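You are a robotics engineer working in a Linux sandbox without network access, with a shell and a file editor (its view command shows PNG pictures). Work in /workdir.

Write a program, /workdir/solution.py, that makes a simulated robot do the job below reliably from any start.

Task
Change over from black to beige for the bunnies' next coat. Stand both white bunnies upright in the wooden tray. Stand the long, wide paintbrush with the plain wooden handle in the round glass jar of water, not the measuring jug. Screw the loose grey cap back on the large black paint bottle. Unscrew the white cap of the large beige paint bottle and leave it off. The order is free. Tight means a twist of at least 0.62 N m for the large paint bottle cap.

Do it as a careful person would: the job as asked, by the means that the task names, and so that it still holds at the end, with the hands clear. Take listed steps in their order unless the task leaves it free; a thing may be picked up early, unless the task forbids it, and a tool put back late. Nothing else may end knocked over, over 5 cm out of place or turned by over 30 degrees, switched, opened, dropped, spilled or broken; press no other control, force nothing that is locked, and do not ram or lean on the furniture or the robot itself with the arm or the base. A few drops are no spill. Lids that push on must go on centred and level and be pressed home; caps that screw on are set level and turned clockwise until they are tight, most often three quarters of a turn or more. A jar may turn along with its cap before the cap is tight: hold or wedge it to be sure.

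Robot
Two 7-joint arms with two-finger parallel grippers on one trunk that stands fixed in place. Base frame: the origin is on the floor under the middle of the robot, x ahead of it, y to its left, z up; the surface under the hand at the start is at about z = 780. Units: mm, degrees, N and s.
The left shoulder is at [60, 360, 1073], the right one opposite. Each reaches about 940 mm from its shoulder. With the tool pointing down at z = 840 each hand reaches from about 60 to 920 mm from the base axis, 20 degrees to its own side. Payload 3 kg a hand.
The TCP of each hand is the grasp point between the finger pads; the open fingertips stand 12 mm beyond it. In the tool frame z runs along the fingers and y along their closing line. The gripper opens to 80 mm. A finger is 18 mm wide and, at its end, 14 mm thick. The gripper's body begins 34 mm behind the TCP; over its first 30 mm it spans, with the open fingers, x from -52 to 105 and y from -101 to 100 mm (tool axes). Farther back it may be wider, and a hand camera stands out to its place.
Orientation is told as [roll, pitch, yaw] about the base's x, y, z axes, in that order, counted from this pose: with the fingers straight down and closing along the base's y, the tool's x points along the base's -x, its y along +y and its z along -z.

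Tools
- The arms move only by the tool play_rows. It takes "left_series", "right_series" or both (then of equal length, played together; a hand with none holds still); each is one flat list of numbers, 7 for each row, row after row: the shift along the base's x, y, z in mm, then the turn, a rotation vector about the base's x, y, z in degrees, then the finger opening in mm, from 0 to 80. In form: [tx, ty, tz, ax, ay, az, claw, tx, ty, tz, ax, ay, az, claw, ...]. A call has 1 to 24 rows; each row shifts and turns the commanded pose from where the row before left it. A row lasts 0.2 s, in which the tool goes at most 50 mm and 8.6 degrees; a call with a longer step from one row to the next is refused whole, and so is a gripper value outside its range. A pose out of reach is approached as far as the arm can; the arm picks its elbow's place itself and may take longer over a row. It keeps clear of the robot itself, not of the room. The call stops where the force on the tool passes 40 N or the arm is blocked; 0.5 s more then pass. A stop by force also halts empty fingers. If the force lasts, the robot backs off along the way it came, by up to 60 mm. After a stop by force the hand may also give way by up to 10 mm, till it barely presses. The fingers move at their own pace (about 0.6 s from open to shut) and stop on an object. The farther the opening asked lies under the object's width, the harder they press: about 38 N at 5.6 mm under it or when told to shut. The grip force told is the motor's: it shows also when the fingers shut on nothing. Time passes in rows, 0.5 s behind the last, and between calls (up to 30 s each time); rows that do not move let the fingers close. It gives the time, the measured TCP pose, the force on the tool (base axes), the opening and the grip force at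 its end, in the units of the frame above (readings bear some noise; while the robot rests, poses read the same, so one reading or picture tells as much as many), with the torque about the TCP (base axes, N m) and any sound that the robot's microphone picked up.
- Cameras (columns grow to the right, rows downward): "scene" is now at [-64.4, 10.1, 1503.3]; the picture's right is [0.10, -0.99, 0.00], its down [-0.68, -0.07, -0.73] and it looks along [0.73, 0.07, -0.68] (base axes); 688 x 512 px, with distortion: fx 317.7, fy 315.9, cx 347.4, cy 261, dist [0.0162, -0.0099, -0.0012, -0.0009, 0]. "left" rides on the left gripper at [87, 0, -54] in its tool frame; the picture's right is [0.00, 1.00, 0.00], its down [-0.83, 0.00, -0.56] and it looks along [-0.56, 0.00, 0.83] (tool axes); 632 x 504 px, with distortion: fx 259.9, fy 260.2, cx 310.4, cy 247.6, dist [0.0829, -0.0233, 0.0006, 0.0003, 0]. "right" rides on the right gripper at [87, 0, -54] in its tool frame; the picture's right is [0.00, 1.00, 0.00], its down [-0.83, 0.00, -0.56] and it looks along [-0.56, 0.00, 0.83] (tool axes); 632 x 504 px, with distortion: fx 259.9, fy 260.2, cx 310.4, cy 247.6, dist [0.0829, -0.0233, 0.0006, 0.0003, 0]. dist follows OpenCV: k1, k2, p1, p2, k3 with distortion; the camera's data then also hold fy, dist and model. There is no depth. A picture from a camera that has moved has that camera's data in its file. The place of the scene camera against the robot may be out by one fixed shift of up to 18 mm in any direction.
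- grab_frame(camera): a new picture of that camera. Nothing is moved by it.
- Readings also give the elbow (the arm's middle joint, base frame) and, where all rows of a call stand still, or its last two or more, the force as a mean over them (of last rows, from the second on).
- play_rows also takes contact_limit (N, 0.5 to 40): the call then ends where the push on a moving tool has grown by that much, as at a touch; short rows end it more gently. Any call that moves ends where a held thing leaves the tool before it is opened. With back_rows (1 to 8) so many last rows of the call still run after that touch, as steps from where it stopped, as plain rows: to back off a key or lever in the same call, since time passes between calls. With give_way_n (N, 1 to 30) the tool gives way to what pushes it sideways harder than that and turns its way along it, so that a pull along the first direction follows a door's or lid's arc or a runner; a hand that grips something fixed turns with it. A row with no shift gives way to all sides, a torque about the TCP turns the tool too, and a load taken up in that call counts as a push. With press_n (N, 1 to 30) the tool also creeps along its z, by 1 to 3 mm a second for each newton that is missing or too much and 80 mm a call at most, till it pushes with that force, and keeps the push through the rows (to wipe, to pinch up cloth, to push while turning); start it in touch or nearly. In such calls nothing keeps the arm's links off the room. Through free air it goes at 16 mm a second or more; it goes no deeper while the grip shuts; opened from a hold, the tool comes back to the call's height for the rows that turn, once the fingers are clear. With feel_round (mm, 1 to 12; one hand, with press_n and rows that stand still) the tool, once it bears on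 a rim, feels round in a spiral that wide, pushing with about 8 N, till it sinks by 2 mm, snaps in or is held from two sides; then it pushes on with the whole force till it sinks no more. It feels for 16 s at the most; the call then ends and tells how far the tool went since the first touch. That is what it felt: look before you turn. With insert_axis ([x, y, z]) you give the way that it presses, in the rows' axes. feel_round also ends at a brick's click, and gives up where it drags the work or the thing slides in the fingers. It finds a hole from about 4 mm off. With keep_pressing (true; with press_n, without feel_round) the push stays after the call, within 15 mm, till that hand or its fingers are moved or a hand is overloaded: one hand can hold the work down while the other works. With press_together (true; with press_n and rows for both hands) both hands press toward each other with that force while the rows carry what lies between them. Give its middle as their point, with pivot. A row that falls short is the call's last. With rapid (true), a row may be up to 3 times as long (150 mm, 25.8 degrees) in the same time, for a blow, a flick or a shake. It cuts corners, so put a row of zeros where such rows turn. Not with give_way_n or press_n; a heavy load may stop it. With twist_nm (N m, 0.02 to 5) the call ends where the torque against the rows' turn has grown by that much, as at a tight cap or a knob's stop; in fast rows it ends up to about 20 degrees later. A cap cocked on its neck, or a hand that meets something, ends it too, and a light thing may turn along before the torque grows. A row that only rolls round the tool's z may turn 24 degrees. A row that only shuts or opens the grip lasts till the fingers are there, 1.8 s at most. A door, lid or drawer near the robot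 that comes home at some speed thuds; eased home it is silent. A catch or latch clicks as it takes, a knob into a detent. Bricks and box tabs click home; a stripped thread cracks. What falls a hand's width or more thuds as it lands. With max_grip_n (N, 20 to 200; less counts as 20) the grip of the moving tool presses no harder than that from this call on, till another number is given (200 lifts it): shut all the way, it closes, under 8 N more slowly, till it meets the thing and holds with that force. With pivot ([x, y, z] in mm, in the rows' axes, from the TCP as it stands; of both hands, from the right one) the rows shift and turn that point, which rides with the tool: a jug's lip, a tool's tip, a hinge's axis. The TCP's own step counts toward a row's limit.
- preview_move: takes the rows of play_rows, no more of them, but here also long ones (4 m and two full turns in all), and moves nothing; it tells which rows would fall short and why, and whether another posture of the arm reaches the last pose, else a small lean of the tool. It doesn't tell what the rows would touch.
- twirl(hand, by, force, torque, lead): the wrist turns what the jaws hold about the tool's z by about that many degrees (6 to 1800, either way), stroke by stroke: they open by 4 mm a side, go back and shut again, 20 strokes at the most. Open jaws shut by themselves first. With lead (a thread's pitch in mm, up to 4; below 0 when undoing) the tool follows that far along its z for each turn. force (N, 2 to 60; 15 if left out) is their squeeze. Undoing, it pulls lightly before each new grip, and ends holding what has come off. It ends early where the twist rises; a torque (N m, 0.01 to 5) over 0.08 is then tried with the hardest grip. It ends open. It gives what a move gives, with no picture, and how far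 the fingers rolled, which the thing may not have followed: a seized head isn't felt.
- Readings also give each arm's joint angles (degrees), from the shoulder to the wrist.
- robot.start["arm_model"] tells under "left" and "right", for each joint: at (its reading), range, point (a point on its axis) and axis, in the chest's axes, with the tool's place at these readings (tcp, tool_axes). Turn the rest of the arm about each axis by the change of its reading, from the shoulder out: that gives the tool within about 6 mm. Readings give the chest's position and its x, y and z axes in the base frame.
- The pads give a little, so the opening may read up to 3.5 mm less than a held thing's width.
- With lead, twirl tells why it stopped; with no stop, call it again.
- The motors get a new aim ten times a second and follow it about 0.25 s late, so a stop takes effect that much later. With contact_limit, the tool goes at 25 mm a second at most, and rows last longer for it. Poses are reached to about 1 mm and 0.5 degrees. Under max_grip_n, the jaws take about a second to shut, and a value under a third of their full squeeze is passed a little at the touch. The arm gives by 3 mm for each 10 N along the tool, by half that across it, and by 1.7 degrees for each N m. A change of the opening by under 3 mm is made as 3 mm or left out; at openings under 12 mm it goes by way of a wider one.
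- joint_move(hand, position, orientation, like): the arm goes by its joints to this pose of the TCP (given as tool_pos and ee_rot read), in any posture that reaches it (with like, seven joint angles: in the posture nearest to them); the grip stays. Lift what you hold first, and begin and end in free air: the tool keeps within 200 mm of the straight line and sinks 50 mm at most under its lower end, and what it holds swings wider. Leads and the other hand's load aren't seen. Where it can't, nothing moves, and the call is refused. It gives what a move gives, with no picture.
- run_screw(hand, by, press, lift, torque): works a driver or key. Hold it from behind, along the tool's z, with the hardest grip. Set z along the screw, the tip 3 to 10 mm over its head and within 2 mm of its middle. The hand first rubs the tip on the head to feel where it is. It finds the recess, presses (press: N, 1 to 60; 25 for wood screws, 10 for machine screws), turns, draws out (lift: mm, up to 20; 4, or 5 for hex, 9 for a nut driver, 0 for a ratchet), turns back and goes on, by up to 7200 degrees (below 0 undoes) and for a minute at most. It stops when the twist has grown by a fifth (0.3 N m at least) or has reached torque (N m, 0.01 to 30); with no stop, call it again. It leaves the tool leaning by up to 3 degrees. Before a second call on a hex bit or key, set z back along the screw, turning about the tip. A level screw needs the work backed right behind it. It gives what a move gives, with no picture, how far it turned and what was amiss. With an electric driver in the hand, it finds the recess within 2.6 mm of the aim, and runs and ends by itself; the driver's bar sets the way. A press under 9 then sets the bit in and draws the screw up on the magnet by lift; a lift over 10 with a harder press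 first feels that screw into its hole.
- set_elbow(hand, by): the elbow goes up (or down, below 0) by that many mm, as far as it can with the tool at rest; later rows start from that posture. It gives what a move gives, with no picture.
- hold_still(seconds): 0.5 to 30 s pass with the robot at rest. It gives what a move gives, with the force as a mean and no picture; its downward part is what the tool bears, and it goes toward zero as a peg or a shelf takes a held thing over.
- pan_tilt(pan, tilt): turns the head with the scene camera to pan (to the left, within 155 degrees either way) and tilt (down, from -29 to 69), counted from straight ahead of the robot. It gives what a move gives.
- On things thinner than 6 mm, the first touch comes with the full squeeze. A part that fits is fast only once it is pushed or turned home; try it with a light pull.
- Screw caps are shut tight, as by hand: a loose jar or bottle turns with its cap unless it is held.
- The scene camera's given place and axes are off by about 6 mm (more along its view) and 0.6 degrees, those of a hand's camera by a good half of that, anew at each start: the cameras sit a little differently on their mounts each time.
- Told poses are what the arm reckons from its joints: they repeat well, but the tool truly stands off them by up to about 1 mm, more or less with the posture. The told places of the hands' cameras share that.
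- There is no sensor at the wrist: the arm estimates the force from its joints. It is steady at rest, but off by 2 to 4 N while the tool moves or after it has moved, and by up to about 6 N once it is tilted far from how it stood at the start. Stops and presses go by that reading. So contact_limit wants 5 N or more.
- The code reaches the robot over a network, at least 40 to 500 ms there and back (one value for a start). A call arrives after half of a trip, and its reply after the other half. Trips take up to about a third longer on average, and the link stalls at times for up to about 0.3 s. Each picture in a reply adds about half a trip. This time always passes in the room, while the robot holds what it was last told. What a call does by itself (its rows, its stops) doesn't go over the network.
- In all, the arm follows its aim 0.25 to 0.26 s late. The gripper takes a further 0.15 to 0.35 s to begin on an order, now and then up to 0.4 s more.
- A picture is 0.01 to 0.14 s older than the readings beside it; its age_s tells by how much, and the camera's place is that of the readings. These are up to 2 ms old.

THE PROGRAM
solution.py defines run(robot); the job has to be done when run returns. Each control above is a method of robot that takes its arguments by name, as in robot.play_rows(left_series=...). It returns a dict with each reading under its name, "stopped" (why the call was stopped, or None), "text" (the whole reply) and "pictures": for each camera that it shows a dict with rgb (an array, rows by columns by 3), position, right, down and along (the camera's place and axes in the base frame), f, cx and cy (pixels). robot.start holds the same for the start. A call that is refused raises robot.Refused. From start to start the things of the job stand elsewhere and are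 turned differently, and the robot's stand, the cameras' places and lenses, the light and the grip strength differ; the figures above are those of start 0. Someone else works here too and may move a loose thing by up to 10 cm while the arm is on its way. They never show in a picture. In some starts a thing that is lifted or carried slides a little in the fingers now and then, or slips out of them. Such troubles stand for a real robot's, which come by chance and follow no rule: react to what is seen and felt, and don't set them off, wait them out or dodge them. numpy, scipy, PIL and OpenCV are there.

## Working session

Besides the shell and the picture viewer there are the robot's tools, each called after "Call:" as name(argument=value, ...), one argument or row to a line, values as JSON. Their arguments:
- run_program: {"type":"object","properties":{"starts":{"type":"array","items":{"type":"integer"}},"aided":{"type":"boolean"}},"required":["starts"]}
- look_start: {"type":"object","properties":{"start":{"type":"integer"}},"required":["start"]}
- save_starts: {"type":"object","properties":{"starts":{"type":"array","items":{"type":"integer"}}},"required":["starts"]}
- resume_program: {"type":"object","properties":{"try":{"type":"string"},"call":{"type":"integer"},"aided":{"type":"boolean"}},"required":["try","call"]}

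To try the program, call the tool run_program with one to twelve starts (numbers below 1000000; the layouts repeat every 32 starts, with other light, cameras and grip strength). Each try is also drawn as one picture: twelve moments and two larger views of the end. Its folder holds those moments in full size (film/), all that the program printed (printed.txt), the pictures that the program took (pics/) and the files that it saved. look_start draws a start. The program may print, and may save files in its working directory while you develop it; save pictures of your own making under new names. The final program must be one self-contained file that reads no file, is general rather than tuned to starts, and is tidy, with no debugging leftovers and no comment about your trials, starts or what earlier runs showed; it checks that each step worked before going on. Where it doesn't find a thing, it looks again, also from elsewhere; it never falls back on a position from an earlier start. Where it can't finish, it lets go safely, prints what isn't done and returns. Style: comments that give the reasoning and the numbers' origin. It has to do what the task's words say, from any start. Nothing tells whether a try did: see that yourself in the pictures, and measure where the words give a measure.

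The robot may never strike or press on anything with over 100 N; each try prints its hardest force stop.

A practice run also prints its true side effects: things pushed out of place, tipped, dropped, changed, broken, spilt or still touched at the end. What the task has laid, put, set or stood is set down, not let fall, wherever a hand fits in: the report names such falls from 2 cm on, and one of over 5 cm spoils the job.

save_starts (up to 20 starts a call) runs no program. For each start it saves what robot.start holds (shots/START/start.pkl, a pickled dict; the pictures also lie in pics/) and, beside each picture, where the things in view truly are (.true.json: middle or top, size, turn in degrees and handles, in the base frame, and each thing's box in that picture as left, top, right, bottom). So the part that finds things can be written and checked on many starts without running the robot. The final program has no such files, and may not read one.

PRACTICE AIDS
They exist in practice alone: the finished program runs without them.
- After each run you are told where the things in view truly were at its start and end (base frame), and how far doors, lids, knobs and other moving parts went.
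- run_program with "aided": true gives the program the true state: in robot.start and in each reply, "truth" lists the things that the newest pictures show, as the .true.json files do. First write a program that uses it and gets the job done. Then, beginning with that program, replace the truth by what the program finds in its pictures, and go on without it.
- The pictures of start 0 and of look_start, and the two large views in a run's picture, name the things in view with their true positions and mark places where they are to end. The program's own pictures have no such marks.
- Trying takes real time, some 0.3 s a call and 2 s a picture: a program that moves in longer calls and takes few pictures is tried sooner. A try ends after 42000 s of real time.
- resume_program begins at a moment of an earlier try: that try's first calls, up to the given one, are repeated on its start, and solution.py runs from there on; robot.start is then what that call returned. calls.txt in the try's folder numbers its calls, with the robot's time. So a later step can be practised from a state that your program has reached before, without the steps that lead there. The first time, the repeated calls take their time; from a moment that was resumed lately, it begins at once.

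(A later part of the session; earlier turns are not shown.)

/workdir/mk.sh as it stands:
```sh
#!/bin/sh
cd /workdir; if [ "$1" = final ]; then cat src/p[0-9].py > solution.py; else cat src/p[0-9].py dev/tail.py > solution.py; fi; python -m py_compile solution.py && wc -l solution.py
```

```bash
cd /workdir && ./mk.sh && wc -l solution.py src/*.py && cat src/p5.py
```

```text
1600 solution.py
  1600 solution.py
    93 src/p0.py
   157 src/p1.py
   388 src/p2.py
   205 src/p3.py
   217 src/p4.py
   472 src/p5.py
  3132 total


# -------------------------------------------------------------------- the job

KINDS = {"tray": [TRAY], "jar": [JAR], "brush": [BRUSH], "grey cap": [GREY_CAP],
         "black bottle": [BLACK_OPEN, BLACK_CAPPED], "beige bottle": [BEIGE_CAPPED, BEIGE_OPEN],
         "first bunny": [BUNNY], "second bunny": [BUNNY]}
BUNNIES = ("first bunny", "second bunny")
TIGHT = 0.9     # N m: the 0.62 asked for and twice the scatter of the torque reading
TRIES = 6       # how often a step is begun before it is given up
# Places and yaws from which the left hand surveys the bench; the right one mirrors them.
# The last looks across, to show the labels of bottles that the others see from straight above.
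OUTLOOKS = [(400, 500, 1060, 15), (400, 170, 1060, 0), (640, 170, 1060, 0), (380, 70, 1130, -70)]


class Job:
    def __init__(self, robot):
        self.arms = [Arm(robot, "left"), Arm(robot, "right")]
        self.things = {}        # the latest sighting of each thing that is not in a hand
        self.leads = {}         # other places to look for it
        self.bench, self.surveys = None, 0
        self.set_down = []      # where bunnies have been set in the tray
        self.holder = None      # the arm that holds a bottle
        self.screwed, self.tight = 0, False     # how far the grey cap has been turned

    # ------------------------------------------------------------- looking

    def floor(self, spots):
        """Height of what a thing would stand on at these spots."""
        heights = np.full(len(spots), TABLE)
        if "tray" in self.things:
            inside = np.abs(apply(np.linalg.inv(self.things["tray"].pose), np.c_[spots, heights]))
            heights += Tray.FLOOR * (inside[:, :2] < [140, 65]).all(1)
        return heights

    def find(self, name, views, around=None):
        """Sightings of a thing in the views, best first."""
        found = []
        for shape in KINDS[name]:
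            floor = self.floor if shape in (BUNNY, GREY_CAP, BRUSH) else lambda spots: 0 * spots[:, 0] + TABLE
            found += search(shape, views, self.bench.spots(shape.pitch, around), floor,
                            8 if around is None else 4)
        twins = [self.things[other] for other in BUNNIES
                 if name in BUNNIES and other != name and other in self.things]
        return sorted((one for one in found if all(one.gap(twin) > 30 for twin in twins)),
                      key=lambda one: -one.score)

    def survey(self):
        """Look over the whole bench, from somewhat different angles each time."""
        views, swing = [], (0, 20, -20)[self.surveys % 3]
        if self.bench:
            self.clear_hands()
        for arm in self.arms:
            arm.move(arm.parking)
            arm.straighten()
        for arm in self.arms:
            own = []
            for x, y, z, yaw in OUTLOOKS:
                arm.move(pose([x, y * arm.side, z], turn(z=(yaw + swing) * arm.side) @ turn(y=10) @ DOWN))
                own.append(arm.snap())
            arm.move(arm.parking)
            if not self.surveys:
                arm.mount = calibrate_mount(own)
                for view in own:
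                    view.mount = arm.mount
            views += own
        self.bench, self.surveys = Bench(views), self.surveys + 1
        earlier = {name: [self.things.pop(name)] for name in KINDS if name in self.things}
        for name in KINDS:
            found = self.find(name, views)
            self.leads[name] = earlier.get(name, []) + found
            if found and (found[0].sure or name in BUNNIES):
                self.things[name] = found[0]
        self.bench.note_clutter(self.things.values())

    def close_views(self, thing, arm):
        """Three pictures of a thing from just above it, from different sides."""
        line = (thing.spot - arm.shoulder) * [1, 1, 0]
        over = arm.shoulder + unit(line) * np.clip(np.linalg.norm(line), 340, 760)     # in easy reach
        height = max(970, (thing.balls[:, 2] + thing.balls[:, 3]).max() + 70)
        views = []
        for yaw in azimuth(line) + np.array([-55, 0, 55]):
            tool = upright_tool(over - 20 * heading(yaw), height, yaw)
            self.travel(arm, self.lowest_clear(arm, tool, tool, height)[0])
            views.append(arm.snap())
        return views

    def inspect(self, name, arm=None):
        """Look at a thing from close by; if it is not there, follow the other leads."""
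        leads, tried = ([self.things[name]] if name in self.things else []) + self.leads[name], []
        while leads and len(tried) < 4:
            lead = leads.pop(0)
            if any(lead.gap(other) < 30 for other in tried):
                continue
            tried.append(lead)
            free = [one for one in self.arms if one is not self.holder]
            looker = arm or min(free, key=lambda one: np.linalg.norm(one.shoulder - lead.spot))
            found = [one for one in self.find(name, self.close_views(lead, looker), lead.spot) if one.sure]
            near = [one for one in found if one.gap(lead) < 40 and one.score > found[0].score - 0.3]
            if near:
                self.things[name] = near[0]
                return near[0]
            leads = found[:1] + leads
        self.things.pop(name, None)
        raise Trouble(f"the {name} was not found")

    def still_there(self, name, arm):
        """Whether a picture from where the hand is now shows the thing where it was."""
        views, before = [arm.snap()], self.things[name]
        now, shape = polish(before, views), before.shape
        rivals = [one for one in self.find(name, views, before.spot)
                  if one.gap(before) > shape.play and one.edges > now.edges and one.score > now.score]
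        return now.gap(before) < shape.play and now.edges > shape.least[1] and not rivals

    # -------------------------------------------------------------- moving

    def room(self, *without):
        """The room that the things, but for the named ones, and the holding arm leave."""
        others = [thing for name, thing in self.things.items() if name not in without]
        others += [self.holder] if self.holder else []
        return Room(np.maximum(height_map(others), self.bench.clutter))

    def lowest_clear(self, arm, start, goal, lowest):
        """Both poses raised to the lowest level at which the way between them is clear.

        A load is carried low, so that it falls little if it slips. An empty hand
        passes above the bottles, wherever someone may have put them.
        """
        room, points = self.room(), arm.points
        bottom = TABLE + (CLUTTER_HEIGHT + 10 if arm.load else 165)
        for level in range(int(lowest), 1120, 12):
            ends = [raised(end, max(0, level - end[2, 3])) for end in (start, goal)]
            path = arm.path(*ends, 15)
            if (path[:, 2, :3] @ points.T + path[:, 2, 3:]).min() > bottom and room.gaps(path, points).min() >= 18:
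                break
        return ends

    def travel(self, arm, goal):
        """Up, across and straight down to a pose, the other arm being out of the way."""
        for other in self.arms:
            if other not in (arm, self.holder) and apart(other.pose, other.parking) > 20:
                self.travel_alone(other, other.parking)
        self.travel_alone(arm, goal)

    def travel_alone(self, arm, goal):
        start, end = self.lowest_clear(arm, arm.pose, goal, 830)
        step = 25 if arm.load else 40
        if start[2, 3] > arm.pose[2, 3] + 1:
            arm.move(start, step)
        arm.move(end, step)
        arm.straighten()
        if end[2, 3] > goal[2, 3] + 1:
            arm.move(goal, step, contact_limit=10)

    def approach(self, name, plan):
        """Go to the pose that plan() gives, and plan anew if the thing has been moved meanwhile."""
        misled = False      # whether the single picture has proved wrong against three
        for _ in range(4):
            arm, tool, choice = plan()
            self.travel(arm, tool)
            if misled or self.still_there(name, arm):
                return arm, choice
            before = self.things[name]
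            misled = self.inspect(name, arm).gap(before) < before.shape.play
        raise Trouble(f"the {name} is not where it seemed to be")

    def fetch(self, name, grasps, places, arms):
        """Pick a thing up so that it can be put at one of the places; returns the arm.

        Where that is too cramped or too far, it is moved to bare bench instead.
        """
        def plan():
            thing, room = self.things[name], self.room(name)
            ranked = ranked_grasps(arms, thing, grasps(thing), room)
            merit, arm, grasp = best_grasp(ranked, places(), room)
            direct = merit > -40
            if not direct:
                other = best_grasp(ranked, spare_places(thing, self.bench, room, arms), room)
                direct = merit > other[0] - 15
                merit, arm, grasp = (merit, arm, grasp) if direct else other
            if arm is None:
                raise Trouble(f"there is no room to grasp the {name}")
            arm.grip(grasp.opening)
            return arm, thing.pose @ grasp.pose @ BACK, (grasp, direct)

        for _ in range(4):
            arm, (grasp, direct) = self.approach(name, plan)
            thing = self.things[name]
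            arm.move(thing.pose @ grasp.pose, 5, contact_limit=8)
            width = arm.grip(0)
            if abs(width - grasp.width) > 2 + 0.25 * grasp.width:
                raise Trouble(f"the {name} is not in the fingers as it should be")
            arm.load = Load(self.things.pop(name), arm.pose, width, grasp.opening)
            arm.move(raised(arm.pose, 25), 6)
            if direct:
                return arm
            self.put_aside(arm, name, thing)
            self.inspect(name)
        raise Trouble(f"no good hold on the {name} was found")

    def place_for(self, arm, places, *without):
        """The tool pose that puts the load at the best of the places."""
        merit, tool = best_place(arm, places, arm.load.pose, arm.load.opening, self.room(*without))
        if merit == -np.inf:
            raise Trouble("there is no room to set the load down")
        return tool

    def lower(self, arm, tool, early):
        """Lower the load until it touches, which may be at most so many mm above the pose."""
        touched = arm.feel(raised(tool, -12), 1.6, contact_limit=6)
        if not touched or arm.pose[2, 3] > tool[2, 3] + early:
            raise Trouble("the load did not touch down where it should")

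    def let_go(self, arm, name):
        """Open, note where the thing has been left, and draw back along the fingers."""
        load = arm.load
        left = arm.pose @ load.pose
        rest = int(np.argmax([way[2, :3] @ left[2, :3] for way in load.shape.rests]))
        footing = left @ np.linalg.inv(load.shape.rests[rest])
        spot = [*footing[:2, 3], self.floor(footing[None, :2, 3])[0]]
        self.things[name] = Sighting(load.shape, spot, azimuth(footing[:, 0]), rest)
        arm.grip(load.opening)
        arm.move(arm.pose @ BACK, 12)

    def put_aside(self, arm, name, thing):
        """Set the load down on bare bench near where the thing was."""
        tool = self.place_for(arm, spare_places(thing, self.bench, self.room(), self.arms))
        self.travel(arm, raised(tool, 32))
        self.lower(arm, tool, 30)
        self.let_go(arm, name)

    def retire(self, arm):
        """Put back what an arm holds, open its fingers and park it."""
        if arm.load:
            self.travel_alone(arm, raised(arm.load.origin, 32))
            arm.feel(raised(arm.load.origin, -10), 1.6, contact_limit=6)
        if arm.pose[2, 3] < 965:
            arm.grip(min(OPEN, arm.read("opening") + 30))
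            arm.feel(arm.pose @ BACK, 12)
        self.holder = None if arm is self.holder else self.holder
        try:
            self.travel_alone(arm, arm.parking)
        except Trouble:     # a joint is at its limit; high up there is room to swing the arm round
            arm.feel(raised(arm.pose, 1100 - arm.pose[2, 3]), 20)
            arm.swing(raised(arm.parking, 40), arm.postures(arm.parking[None])[0][0])
        arm.grip(OPEN)

    def clear_hands(self):
        """The holder leaves last: the other hand is above it."""
        for arm in sorted(self.arms, key=lambda one: one is self.holder):
            self.retire(arm)

    # --------------------------------------------------------------- steps
    # Each looks first, does nothing if it is done already, and returns whether it was.

    def in_tray(self, name):
        """Whether a bunny stands in the tray, and was set there rather than fell there."""
        bunny = self.things[name]
        inside = np.abs(apply(np.linalg.inv(self.things["tray"].pose), bunny.spot))
        return (not bunny.rest and (inside[:2] < [120, 45]).all()
                and any(bunny.gap(left) < 30 for left in self.set_down))

    def stand_bunnies(self):
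        for name in ("tray", *BUNNIES):
            self.inspect(name)

        def hardship(name):
            """The freer or nearer one goes first and is then out of the other's way."""
            bunny = self.things[name]
            merit = ranked_grasps(self.arms, bunny, bunny_grasps(bunny), self.room(name))[0][0]
            return bunny.gap(self.things["tray"]) / 30 + 20 * (bunny.rest > 0) - merit

        todo = [name for name in BUNNIES if not self.in_tray(name)]
        for name in sorted(todo, key=hardship):
            twin = BUNNIES[name == BUNNIES[0]]

            def places():
                return tray_places(self.things["tray"], [self.things[twin]])

            def plan():
                tool = self.place_for(arm, places())
                return arm, raised(tool, 50), tool

            arm = self.fetch(name, bunny_grasps, lambda: [] if self.things[name].rest else places(), self.arms)
            _, tool = self.approach("tray", plan)
            arm.move(raised(tool, 26), 5, contact_limit=8)
            self.lower(arm, tool, 12)       # the rim is 16 mm above the floor
            self.let_go(arm, name)
            self.set_down.append(self.things[name])
            self.retire(arm)
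        return not todo

    def take_hold(self, name, cap=None):
        """Hold a bottle from the side; returns the other arm and the holder's azimuth."""
        def plan():
            holder, turner, way = best_hold(self.arms, self.things[name], cap, self.room(name))
            return holder, holding_pose(self.things[name], way) @ BACK, (turner, way)

        holder, (turner, way) = self.approach(name, plan)
        holder.move(holding_pose(self.things[name], way), 5, contact_limit=8)
        if abs(holder.grip(0) - 48) > 5:
            raise Trouble(f"the {name} is not in the fingers as it should be")
        self.holder, views = holder, []
        for end in (-STROKE / 2, STROKE / 2):       # the fingers may have shifted it a little
            self.travel(turner, upright_tool(self.things[name].spot, 1000, way + end))
            views.append(turner.snap())
        self.things[name] = polish(self.things[name], views)
        return turner, way

    def regrip(self, arm, bottle, way, sense):
        """Take a cap on its bottle anew for a stroke in that sense; returns the idle torque.

        The torque reading includes the joint's friction, so it is taken after a short
        run in the sense of the stroke. The fingers stay within 40 degrees of square
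        to the holding hand; at about 50 they would meet it.
        """
        arm.grip(64)
        arm.move(upright_tool(bottle.spot, CAP_GRIP, way - sense * (STROKE / 2 + 3)))
        arm.twist(6 * sense, 2)
        idle = arm.read("torque")[2]
        if abs(arm.grip(0) - 51) > 4:
            raise Trouble("the cap is not in the fingers as it should be")
        return idle

    def screw_tight(self, arm, bottle, way):
        """Turn the cap until it resists, then from a fresh grip in small steps until it is tight."""
        idles, resists = [], False
        for _ in range(16):
            idles.append(self.regrip(arm, bottle, way, -1))
            if not resists:
                # Sinking by 2 mm presses the cap onto its thread with some 6 N.
                turned, resists = arm.twist(-STROKE, 24, sink=2, twist_nm=0.6)
                self.screwed -= turned
                continue
            # The hands give by 4 degrees for each N m, and at some angles the bottle
            # slips in its holder for up to 15 degrees.
            for step in range(16):
                self.screwed -= arm.twist(-1.5, 1, sink=0 if step else 4)[0]
                if arm.read("torque")[2] - np.median(idles) > TIGHT:
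                    if self.screwed > 250:      # the thread takes nearly a full turn
                        return
                    self.unscrew(arm, bottle, way, self.screwed + STROKE)   # cocked: let it drop level
                    self.screwed = 0
                    break
            resists = False
        raise Trouble("the grey cap did not get tight")

    def unscrew(self, arm, bottle, way, degrees):
        """Turn a cap back by at least so much, slowly in the stroke that loosens it."""
        for stroke in range(int(np.ceil(degrees / STROKE))):
            self.regrip(arm, bottle, way, 1)
            arm.twist(STROKE, 9 if stroke else 24)

    def close_black(self):
        bottle = self.inspect("black bottle")
        capped = bottle.shape is BLACK_CAPPED
        if capped and self.tight:
            return True
        turner, way = self.take_hold("black bottle", None if capped else self.inspect("grey cap"))
        bottle = self.things["black bottle"]
        if capped:
            turner.move(upright_tool(bottle.spot, CAP_GRIP, way + STROKE / 2), 5, contact_limit=8)
        else:
            self.screwed, self.tight = 0, False
            above = [(pose(bottle.spot + 220 * UP, turn(z=yaw)), 0) for yaw in range(0, 360, 30)]
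            self.fetch("grey cap", cap_grasps, lambda: above, [turner])
            # A cap rests on the start of the thread 130 mm up, or 13 mm higher on the lip.
            held = np.linalg.inv(turner.load.pose)
            tool = pose(bottle.spot + 130 * UP, turn(z=way - azimuth(held[:3, 1]) + 90)) @ held
            self.travel(turner, raised(tool, 32))
            self.lower(turner, tool, 22)
            if turner.pose[2, 3] > tool[2, 3] + 5:      # it has only 1.5 mm of play
                turner.play([[0] * 6] * 5, press_n=10, feel_round=5)
            if turner.pose[2, 3] > tool[2, 3] + 8:
                raise Trouble("the grey cap did not go onto the neck")
        self.things["black bottle"] = Sighting(BLACK_CAPPED, bottle.spot)
        self.screw_tight(turner, bottle, way)
        self.tight = True
        self.clear_hands()
        return False

    def open_beige(self):
        if self.inspect("beige bottle").shape is BEIGE_OPEN:
            return True
        turner, way = self.take_hold("beige bottle")
        bottle = self.things["beige bottle"]
        turner.move(upright_tool(bottle.spot, CAP_GRIP, way - STROKE / 2), 5, contact_limit=8)
        # The thread is a turn and a quarter long; from then on a light pull tells if it is off.
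        for degrees in (500, 140, 140, 280):
            self.unscrew(turner, bottle, way, degrees)
            on = turner.pose
            if not turner.feel(raised(on, 14), 2, contact_limit=10):
                break
        else:
            raise Trouble("the white cap did not come off")
        cap = Sighting(WHITE_CAP, bottle.spot + (turner.pose[2, 3] - on[2, 3] + 130) * UP)
        turner.load = Load(cap, turner.pose, 51, 72)
        turner.load.origin = raised(on, 2)
        self.things["beige bottle"] = Sighting(BEIGE_OPEN, bottle.spot)
        turner.move(raised(on, 45), 6)
        self.put_aside(turner, "white cap", cap)
        self.clear_hands()
        return False

    def brush_stands(self):
        """Whether the brush is seen to stand in the jar."""
        wet = self.things["wet brush"]
        arm = min(self.arms, key=lambda one: np.linalg.norm(one.shoulder - wet.spot))
        views = self.close_views(wet, arm)
        jars = [jar for jar in self.find("jar", views, wet.spot) if jar.sure]
        guess = Sighting(WET_BRUSH, jars[0].spot if jars else wet.spot)
        self.things["wet brush"] = polish(best_near(guess, views, 6, 3, Brush.yaws, [0]), views)
        return self.things["wet brush"].sure

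    def stand_brush(self):
        if "wet brush" in self.things and self.brush_stands():
            return True
        self.things.pop("wet brush", None)
        self.inspect("jar")
        self.inspect("brush")
        arm = self.fetch("brush", brush_grasps, lambda: jar_places(self.things["jar"]), self.arms)

        def plan():
            """The hand hides the jar once the brush is steep, so it looks first with the brush level."""
            tool = self.place_for(arm, jar_places(self.things["jar"]))
            level = turn(z=azimuth((tool @ arm.load.pose)[:3, 0])) @ arm.load.pose[:3, :3].T
            return arm, pose(self.things["jar"].spot + 195 * UP, level), tool

        _, tool = self.approach("jar", plan)
        along = (tool @ arm.load.pose)[:3, 0]
        # The tip goes in down the jar's middle and then along the brush to the wall.
        middle = pose(-26 * along / np.linalg.norm(along[:2])) @ tool
        self.travel(arm, raised(middle, 65))
        arm.move(middle, 5, contact_limit=6)
        arm.feel(tool, 2, contact_limit=6)
        if np.linalg.norm((arm.pose - tool)[:3, 3]) > 20:
            raise Trouble("the brush did not go into the jar")
        arm.grip(arm.load.opening)
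        self.things["wet brush"] = Sighting(WET_BRUSH, self.things["jar"].spot, azimuth(along))
        arm.move(arm.pose @ BACK, 12)
        self.retire(arm)
        return False


def run(robot):
    job = Job(robot)
    # Low things first; the brush comes last because it then stands in the arms' way.
    steps = {"standing the bunnies in the tray": job.stand_bunnies,
             "screwing the grey cap onto the black bottle": job.close_black,
             "taking the white cap off the beige bottle": job.open_beige,
             "standing the brush in the jar": job.stand_brush}
    queue, undone, tries, lost = list(steps), [], dict.fromkeys(steps, 0), True
    while queue:
        title = queue.pop(0)
        try:
            if lost:
                job.survey()
            lost = False
            if steps[title]():
                continue
            queue.append(title)     # it counts as done only once a fresh look has shown that
        except (Trouble, robot.Refused) as trouble:
            print(f"While {title}: {trouble}.")
            queue.insert(0, title)
            lost = True
        tries[title] += 1
        if tries[title] == TRIES:
            queue.remove(title)
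            undone.append(title)
    with suppress(Trouble, robot.Refused):
        job.clear_hands()
    print("Not done: " + "; ".join(undone) + "." if undone else "All done.")
```

```bash
cd /workdir && cat dev/tail.py dev/sum.sh mk.sh && ls runs | tail -20
```

```text
# ---- dev logging
import pickle, time, traceback
_MAXT,_MAXS=5,1500
_L=open('log.txt','w');_meta=[];_T={};_now=[0];_seen=set()
def _log(*a): print('%6.1f'%_now[0],*a,file=_L,flush=True)
def _f(a,n=1): return ' '.join(('%.'+str(n)+'f')%v for v in np.ravel(a))
_NAMES={id(v):k for k,v in list(globals().items()) if isinstance(v,Shape)}
_TN={'BUNNY':'bunny figurine','TRAY':'wooden tray','BRUSH':'wide flat paintbrush','JAR':'rinse jar','GREY_CAP':'large paint bottle cap','WHITE_CAP':'large paint bottle cap','WET_BRUSH':'rinse jar'}
def _s(x):
    n=_NAMES[id(x.shape)];out='%s(%s y%.0f r%d c%.2f e%.2f)'%(n,_f(x.spot,0),x.yaw,x.rest,x.colour,x.edges)
    c=apply(x.pose,[0,0,29.5 if x.shape is BUNNY else 0]);ts=_T.get(_TN.get(n,'large paint bottle'),[])
    if ts:
        t=min(ts,key=lambda t:np.linalg.norm((c-t['centre'])[:2]));out+=' err %s'%_f((c-t['centre'])[:2])
    return out
def _truth(r):
    new={}
    for t in r.get('truth') or []:
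        if 'centre' in t and t['name'] in (*_TN.values(),'large paint bottle'): new.setdefault(t['name'],[]).append(t)
    for n,ts in new.items():
        for t in ts:
            k=(n,*np.round(np.array(t['centre'])/4),round(t['tilt']/6))
            if not any(o['name']==n and np.linalg.norm(np.subtract(o['centre'],t['centre']))<2.5 and abs(o['tilt']-t['tilt'])<4 and abs((o['yaw']-t['yaw']+180)%360-180)<6 for o in _T.get(n,[])):
                _log('      TRUE',n,_f(t['centre'],0),'yaw',t['yaw'],'tilt',t['tilt'])
        _T[n]=ts+[o for o in _T.get(n,[]) if all(np.linalg.norm(np.subtract(o['centre'],t['centre']))>8 for t in ts)][:4]
def _wrap(cls,name,after):
    old=getattr(cls,name) if cls else globals()[name]
    def new(*a,**k):
        r=old(*a,**k);after(r,*a,**k);return r
    setattr(cls,name,new) if cls else globals().__setitem__(name,new)
_play=Arm.play
def _p(self,rows,**k):
    if _now[0]>_MAXS: raise _Cap()
    try: return _play(self,rows,**k)
    finally:
        r=self.readings;_now[0]=r['time'];_truth(r);t=r['text']
        if r['stopped'] or 'leant' in t or 'hardest' in t: _log('   stop',self.name,_f(self.coordinates(self.pose)),'|',' '.join(t.split('head pan')[1].split('\n')[1:])[:260])
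Arm.play=_p
def _snap(self):
    r=self.robot.grab_frame(camera=self.name);p=r['pictures'][self.name];_truth(r)
    v=View(p,self.pose,float(self.read('opening')),self.mount,self.load.hulls if self.load else ())
    q={k:x for k,x in p.items() if k!='rgb'};q.update(truth=r.get('truth'),cam=self.name,tag=traceback.extract_stack()[-2].name,tool=v.tool,opening=v.opening,load=v.load,time=_now[0]);_meta.append(q);pickle.dump(_meta,open('meta.pkl','wb'));v.n=len(_meta)-1
    return v
Arm.snap=_snap
_wrap(Job,'find',lambda r,s,n,v,around=None:_log('  find',n,'v%d+%d'%(v[0].n,len(v)),*[_s(x) for x in r[:2]]))
_wrap(Job,'inspect',lambda r,s,n,*a:_log('inspect',n,_s(r)))
_wrap(Job,'still_there',lambda r,s,n,a:_log('still',n,r))
_wrap(Job,'brush_stands',lambda r,s:_log('wet',r,_s(s.things['wet brush'])))
_wrap(Job,'take_hold',lambda r,s,n,*a:_log('held',_s(s.things[n]),r[1],'q',_f(s.holder.read('joint angles'),0),'ik',_f(s.holder.postures(s.holder.pose[None])[0],0)))
_wrap(Job,'lower',lambda r,s,a,t,w:_log('lowered',_f((a.pose-t)[:3,3])))
_wrap(Job,'travel_alone',lambda r,s,a,g:_log('  at',a.name,_f(a.coordinates(g),0),'q',_f(a.read('joint angles'),0)))
_wrap(Arm,'grip',lambda r,s,o:o==0 and _log('  grip',s.name,r,'F',s.read('grip_force'),'T',s.read('torque')[2]))
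_wrap(Arm,'twist',lambda r,s,d,n,**k:_log('  twist',d,'%.1f'%r[0],'T',s.read('torque')[2],'other',s.readings[('left' if s.side<0 else 'right')+'_torque'][2],'F',_f(s.read('ft_force')),'z',s.pose[2,3]))
_wrap(None,'best_grasp',lambda r,*a:_log('grasp %.0f'%r[0],r[1] and (r[1].name,_f(r[2].pose[:3,3],0),'cost %.0f'%r[2].cost)))
_print=print
class _Cap(BaseException): pass
_nt=[0]
def _init(self,*a):
    Exception.__init__(self,*a);_log('TROUBLE',*a);_nt[0]+=1
    if _nt[0]>=_MAXT: raise _Cap()
Trouble.__init__=_init
_run=run
def run(robot):
    _truth(robot.start);t0=time.process_time()
    try: _run(robot)
    except _Cap: print('DEV CAP')
    finally: print('time %.0f cpu %.0f pictures %d'%(_now[0],time.process_time()-t0,len(_meta)))
#!/bin/sh
# short summary of runs
for d in "$@"; do echo "== $d $(tail -2 $d/printed.txt | tr '\n' ' ')"; grep -E "TROUBLE|still .* False|wet |held|lowered|grasp -([2-9][0-9]|inf)|sank|leant|hardest" $d/log.txt | sed -e 's/ q .*//' -e 's/; the commanded.*//' | cut -c1-200; grep "twist -1.5" $d/log.txt | awk '{printf "%s ", $6} END {print ""}'; done
#!/bin/sh
cd /workdir; if [ "$1" = final ]; then cat src/p[0-9].py > solution.py; else cat src/p[0-9].py dev/tail.py > solution.py; fi; python -m py_compile solution.py && wc -l solution.py
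011_start13
012_start13
013_start13
014_start2
015_start2
016_start0
017_start0
018_start0
019_start26
019_start32
019_start5
019_start8
020_start38
020_start39
020_start40
020_start47
020_start49
020_start53
020_start54
020_start58
```

```bash
cd /workdir && cat src/p0.py src/p1.py
```

```text
"""Change the paint over from black to beige.

Both bunnies go into the tray, the grey cap is screwed onto the black bottle, the
white cap comes off the beige bottle and the wide brush is stood in the water jar.

Things are found with the hand cameras by matching simple models of their colours
and outlines. Every grasp is chosen from a family of grasps by how much room it
leaves round the hand and how far the joints stay from their limits. A step that
goes wrong raises Trouble; the hands then let go, the bench is surveyed again and
the step is begun anew.

Units are mm, degrees and N. A pose is a 4 x 4 matrix in the base frame.
"""
from contextlib import suppress
from functools import cached_property
from itertools import product

import cv2
import numpy as np
from scipy import ndimage
from scipy.optimize import minimize
from scipy.spatial.transform import Rotation

TABLE = 780.0                       # height of the bench top
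OPEN = 80.0                         # widest opening of the fingers
DOWN = np.diag([-1.0, 1.0, -1.0])   # tool axes with the fingers straight down
UP = np.array([0.0, 0.0, 1.0])


class Trouble(Exception):
    """A step did not go as planned."""


# ------------------------------------------------------------------ geometry

def turn(x=0.0, y=0.0, z=0.0):
    """Rotation matrix of a rotation vector in degrees."""
    return Rotation.from_rotvec([x, y, z], degrees=True).as_matrix()


def turn_between(a, b):
    """Rotation vector in degrees that takes the axes of pose a to those of b."""
    return Rotation.from_matrix(b[:3, :3] @ a[:3, :3].T).as_rotvec(degrees=True)


def pose(place=(0, 0, 0), axes=np.eye(3)):
    matrix = np.eye(4)
    matrix[:3, :3], matrix[:3, 3] = axes, place
    return matrix


def raised(start, by):
    return pose(by * UP) @ start


def upright_tool(xy, z, yaw):
    return pose([xy[0], xy[1], z], turn(z=yaw) @ DOWN)


def apply(matrix, points):
    return np.asarray(points) @ matrix[:3, :3].T + matrix[:3, 3]


def unit(vectors):
    vectors = np.asarray(vectors, float)
    return vectors / np.maximum(np.linalg.norm(vectors, axis=-1, keepdims=True), 1e-9)


def heading(degrees):
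    """Level unit vector(s) with that azimuth."""
    angle = np.radians(degrees)
    return np.stack([np.cos(angle), np.sin(angle), 0 * angle], -1)


def azimuth(vector):
    return np.degrees(np.arctan2(vector[1], vector[0]))


def apart(a, b):
    """Level distance between two poses."""
    return np.linalg.norm(a[:2, 3] - b[:2, 3])


def lean_of(axis):
    """Rotation vector of the shortest turn that takes the vertical to this axis."""
    return unit(np.cross(UP, axis)) * np.degrees(np.arccos(np.clip(axis[2], -1, 1)))


def grid(*axes):
    """All combinations of the given coordinates, one point a row."""
    return np.stack(np.meshgrid(*axes, indexing="ij"), -1).reshape(-1, len(axes))


# ------------------------------------------------------------------- pictures

# A hand camera's nominal pose in the tool frame (columns: right, down, along).
MOUNT = pose([87, 0, -54], np.array([[0, -0.827, -0.562], [1, 0, 0], [0, -0.562, 0.827]]))

# Sharp edges of the dark pad at +y with the fingers open, in the tool frame, as
# measured in hand pictures. Each runs with the dark side to its right.
PAD_EDGES = [((9, 40.5, 9.3), (9, 48, 9.3)), ((9, 49, 8), (9, 49, -4.5)),
             ((6, 48.4, -5), (-8, 48.4, -5)), ((-9, 47.5, -4.8), (-9, 41.5, -4.8)),
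             ((-9, 40.6, -3.5), (-9, 40.3, -0.5)), ((-8, 39.9, 9.8), (-4, 39.8, 10.2))]


# Tints (see View.tints) of the materials, and how far light and shade move them.
TINTS = {
    "plaster": ((-0.20, 0.015, -0.050), (0.30, 0.022, 0.022)),
    "grey": ((-0.22, -0.070, 0.050), (0.25, 0.028, 0.024)),
    "white": ((-0.10, 0.000, -0.010), (0.25, 0.030, 0.030)),
    "shade": ((-0.50, 0.000, -0.010), (0.20, 0.030, 0.030)),
    "water": ((-0.30, -0.050, 0.015), (0.25, 0.022, 0.035)),
    "pine": ((-0.15, 0.070, -0.170), (0.30, 0.040, 0.060)),
    "bamboo": ((-0.50, 0.165, -0.330), (0.40, 0.060, 0.130)),
    "beige": ((-0.80, 0.200, -0.360), (0.45, 0.080, 0.170)),
    "brown": ((-2.30, 0.420, -0.900), (0.70, 0.200, 0.400)),
    "teal": ((-1.20, -0.800, -0.080), (0.50, 0.350, 0.120)),
    "black": ((-2.90, 0.000, 0.000), (0.80, 0.400, 0.400)),
}


def sample(image, pixels):
    """Bilinear look-up of an image at an array (rows, columns, 2) of pixel places."""
    return np.concatenate([cv2.remap(image, pixels[i:i + 30000], None, cv2.INTER_LINEAR)
                           for i in range(0, len(pixels), 30000)])      # remap's size limit


class View:
    """A hand camera's picture, freed of lens distortion, and the pose it was taken from."""

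    def __init__(self, picture, tool, opening, mount=MOUNT, load=()):
        self.lens = np.array([[picture["f"], 0, picture["cx"]],
                              [0, picture.get("fy", picture["f"]), picture["cy"]], [0, 0, 1]])
        self.size = picture["rgb"].shape[1::-1]
        maps = cv2.initUndistortRectifyMap(self.lens, np.array(picture.get("dist", [0.0] * 5)),
                                           None, self.lens, self.size, cv2.CV_32FC1)
        self.rgb = cv2.remap(np.ascontiguousarray(picture["rgb"]), *maps, cv2.INTER_CUBIC)
        self.inside = cv2.remap(np.ones(self.size[::-1], np.uint8), *maps, cv2.INTER_NEAREST)
        self.tool, self.opening, self.mount, self.load = tool, opening, mount, load
        self.maps = {}

    @property
    def eye(self):
        return apply(self.tool, self.mount[:3, 3])

    def pixels(self, points, shifts=np.zeros((1, 3))):
        """Pixel places (shift, point, 2) of points of the base frame, moved by each shift."""
        matrix = self.lens @ (self.tool @ self.mount)[:3, :3].T
        rays = (((points - self.eye) @ matrix.T).astype(np.float32)
                + (shifts @ matrix.T).astype(np.float32)[:, None])
        return np.clip(rays[..., :2] / np.maximum(rays[..., 2:], 1e-3), -9999, 9999)

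    @cached_property
    def clear(self):
        """1 where the picture shows the room, 0 where it shows the hand or its load."""
        mask, gap = self.inside.copy(), self.opening / 2
        parts = [grid([-19, 19], [-60, 60], [-33, -50]), grid([12, 19], [-104, 104], [-33, -36])]
        for side in (1, -1):
            tip = grid([-9, 9], side * np.array([gap, gap + 14]), [-6, 10])
            root = grid([-11, 11], side * np.array([gap + 4, gap + 27]), [-34])
            parts += [tip, np.vstack([tip[::2], root])]
        for corners in [*parts, *self.load]:
            outline = cv2.convexHull(self.pixels(apply(self.tool, corners))[0].astype(np.int32))
            cv2.fillConvexPoly(mask, outline, 0)
        return cv2.erode(mask, np.ones((9, 9), np.uint8)).astype(np.float32)

    @cached_property
    def tints(self):
        """Log brightness, redness and blueness, all nought for the bare bench."""
        logs = np.log(cv2.GaussianBlur(self.rgb + np.float32(8), (0, 0), 1.0))
        red, green, blue = logs.transpose(2, 0, 1)
        tints = np.dstack([logs.mean(2), red - green, blue - green])
        # The bench is the bulk of what is light and nearly grey, whatever the colour cast.
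        shown = tints[::4, ::4][self.clear[::4, ::4] > 0]
        pale = shown[np.abs(shown[:, 1] - shown[:, 2]) < 0.3]
        pale = pale if len(pale) else shown
        return tints - np.median(pale[pale[:, 0] >= np.percentile(pale[:, 0], 40)], 0)

    def like(self, material):
        """How much each pixel looks like the material (0 to 1), and self.clear."""
        if material not in self.maps:
            middle, spread = np.float32(TINTS[material])
            match = np.exp(-0.5 * (((self.tints - middle) / spread) ** 2).sum(2))
            self.maps[material] = np.dstack([match * self.clear, self.clear])
        return self.maps[material]

    @cached_property
    def bare(self):
        """1 in the wide, smooth, bench-coloured parts of the picture."""
        light, red, blue = cv2.GaussianBlur(self.tints, (0, 0), 1.2).transpose(2, 0, 1)
        slope = np.hypot(cv2.Sobel(light, -1, 1, 0), cv2.Sobel(light, -1, 0, 1)) / 8
        plain = (light > -0.7) & (np.hypot(red, blue) < 0.035) & (slope < 0.018) & (self.clear > 0)
        _, labels, stats, _ = cv2.connectedComponentsWithStats(np.uint8(plain), connectivity=4)
        return np.uint8(plain & (stats[labels, cv2.CC_STAT_AREA] > 15000))

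    def edges(self, hue):
        """Edge strength times (cos, sin) of twice the edge normal's angle, and self.clear.

        Twice the angle makes light-to-dark and dark-to-light alike. Strength is
        taken against the surroundings, so that the faint rim of a white thing
        counts nearly as much as print on a label. Steps from yellow to blue, which
        shadows do not make, count hue times over.
        """
        if hue not in self.maps:
            logs = np.log(self.rgb + np.float32(40))
            image = np.dstack([cv2.GaussianBlur(logs, (0, 0), 0.9),
                               cv2.GaussianBlur(logs @ np.float32([0.5, 0.5, -1]) * hue, (0, 0), 1.5)])
            dx, dy = (cv2.Sobel(image, -1, *order) for order in ((1, 0), (0, 1)))
            cos, sin = (dx * dx - dy * dy).sum(2), (2 * dx * dy).sum(2)
            strength = np.sqrt(np.hypot(cos, sin)) + 1e-6
            grain = np.median(strength[self.clear > 0])
            weight = self.clear / strength / (cv2.GaussianBlur(strength, (0, 0), 3) + 2.5 * grain)
            self.maps[hue] = np.dstack([cos * weight, sin * weight, self.clear])
        return self.maps[hue]


def calibrate_mount(views):
    """Find where a hand camera really sits from where it shows the open finger pads."""
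    steps = np.linspace(0, 1, 6)[:, None]
    points = np.vstack([np.array(a) + steps * np.subtract(b, a) for a, b in PAD_EDGES])
    ahead = points + np.repeat([unit(np.subtract(b, a)) for a, b in PAD_EDGES], len(steps), 0)
    both = np.vstack([points, points * [1, -1, 1], ahead, ahead * [1, -1, 1]])
    count = 2 * len(points)
    # The median over several pictures blurs the background away and keeps the pads.
    grey = np.median([view.rgb.mean(2) for view in views], 0).astype(np.float32)
    lens = views[0].lens

    def mount_of(change):
        return pose(MOUNT[:3, 3] + change[:3], turn(*change[3:]) @ MOUNT[:3, :3])

    def cost(change, image):
        rays = apply(np.linalg.inv(mount_of(change)), both) @ lens.T
        at = rays[:, :2] / rays[:, 2:]
        normal = unit(at[count:] - at[:count])[:, ::-1] * [1, -1]
        normal[count // 2:] *= -1
        light, dark = ndimage.map_coordinates(
            image, np.moveaxis([at[:count] + normal, at[:count] - normal], 2, 0)[::-1], order=1)
        # The mounts scatter by some 2.5 mm and 0.35 degrees.
        prior = np.sum((change / np.repeat([2.5, 0.35], 3)) ** 2)
        return -np.mean(np.tanh((light - dark) / 60)) + 0.0005 * prior

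    steps = np.arange(-8, 8.1, 1.6)
    coarse = cv2.GaussianBlur(grey, (0, 0), 2.5)
    change = min((np.r_[shift, 0, 0, 0] for shift in grid(steps, steps, steps)),
                 key=lambda c: cost(c, coarse))
    for image in (coarse, cv2.GaussianBlur(grey, (0, 0), 1.0)):
        change = minimize(cost, change, (image,), "BFGS", options={"eps": 0.01}).x
    return mount_of(change)
```

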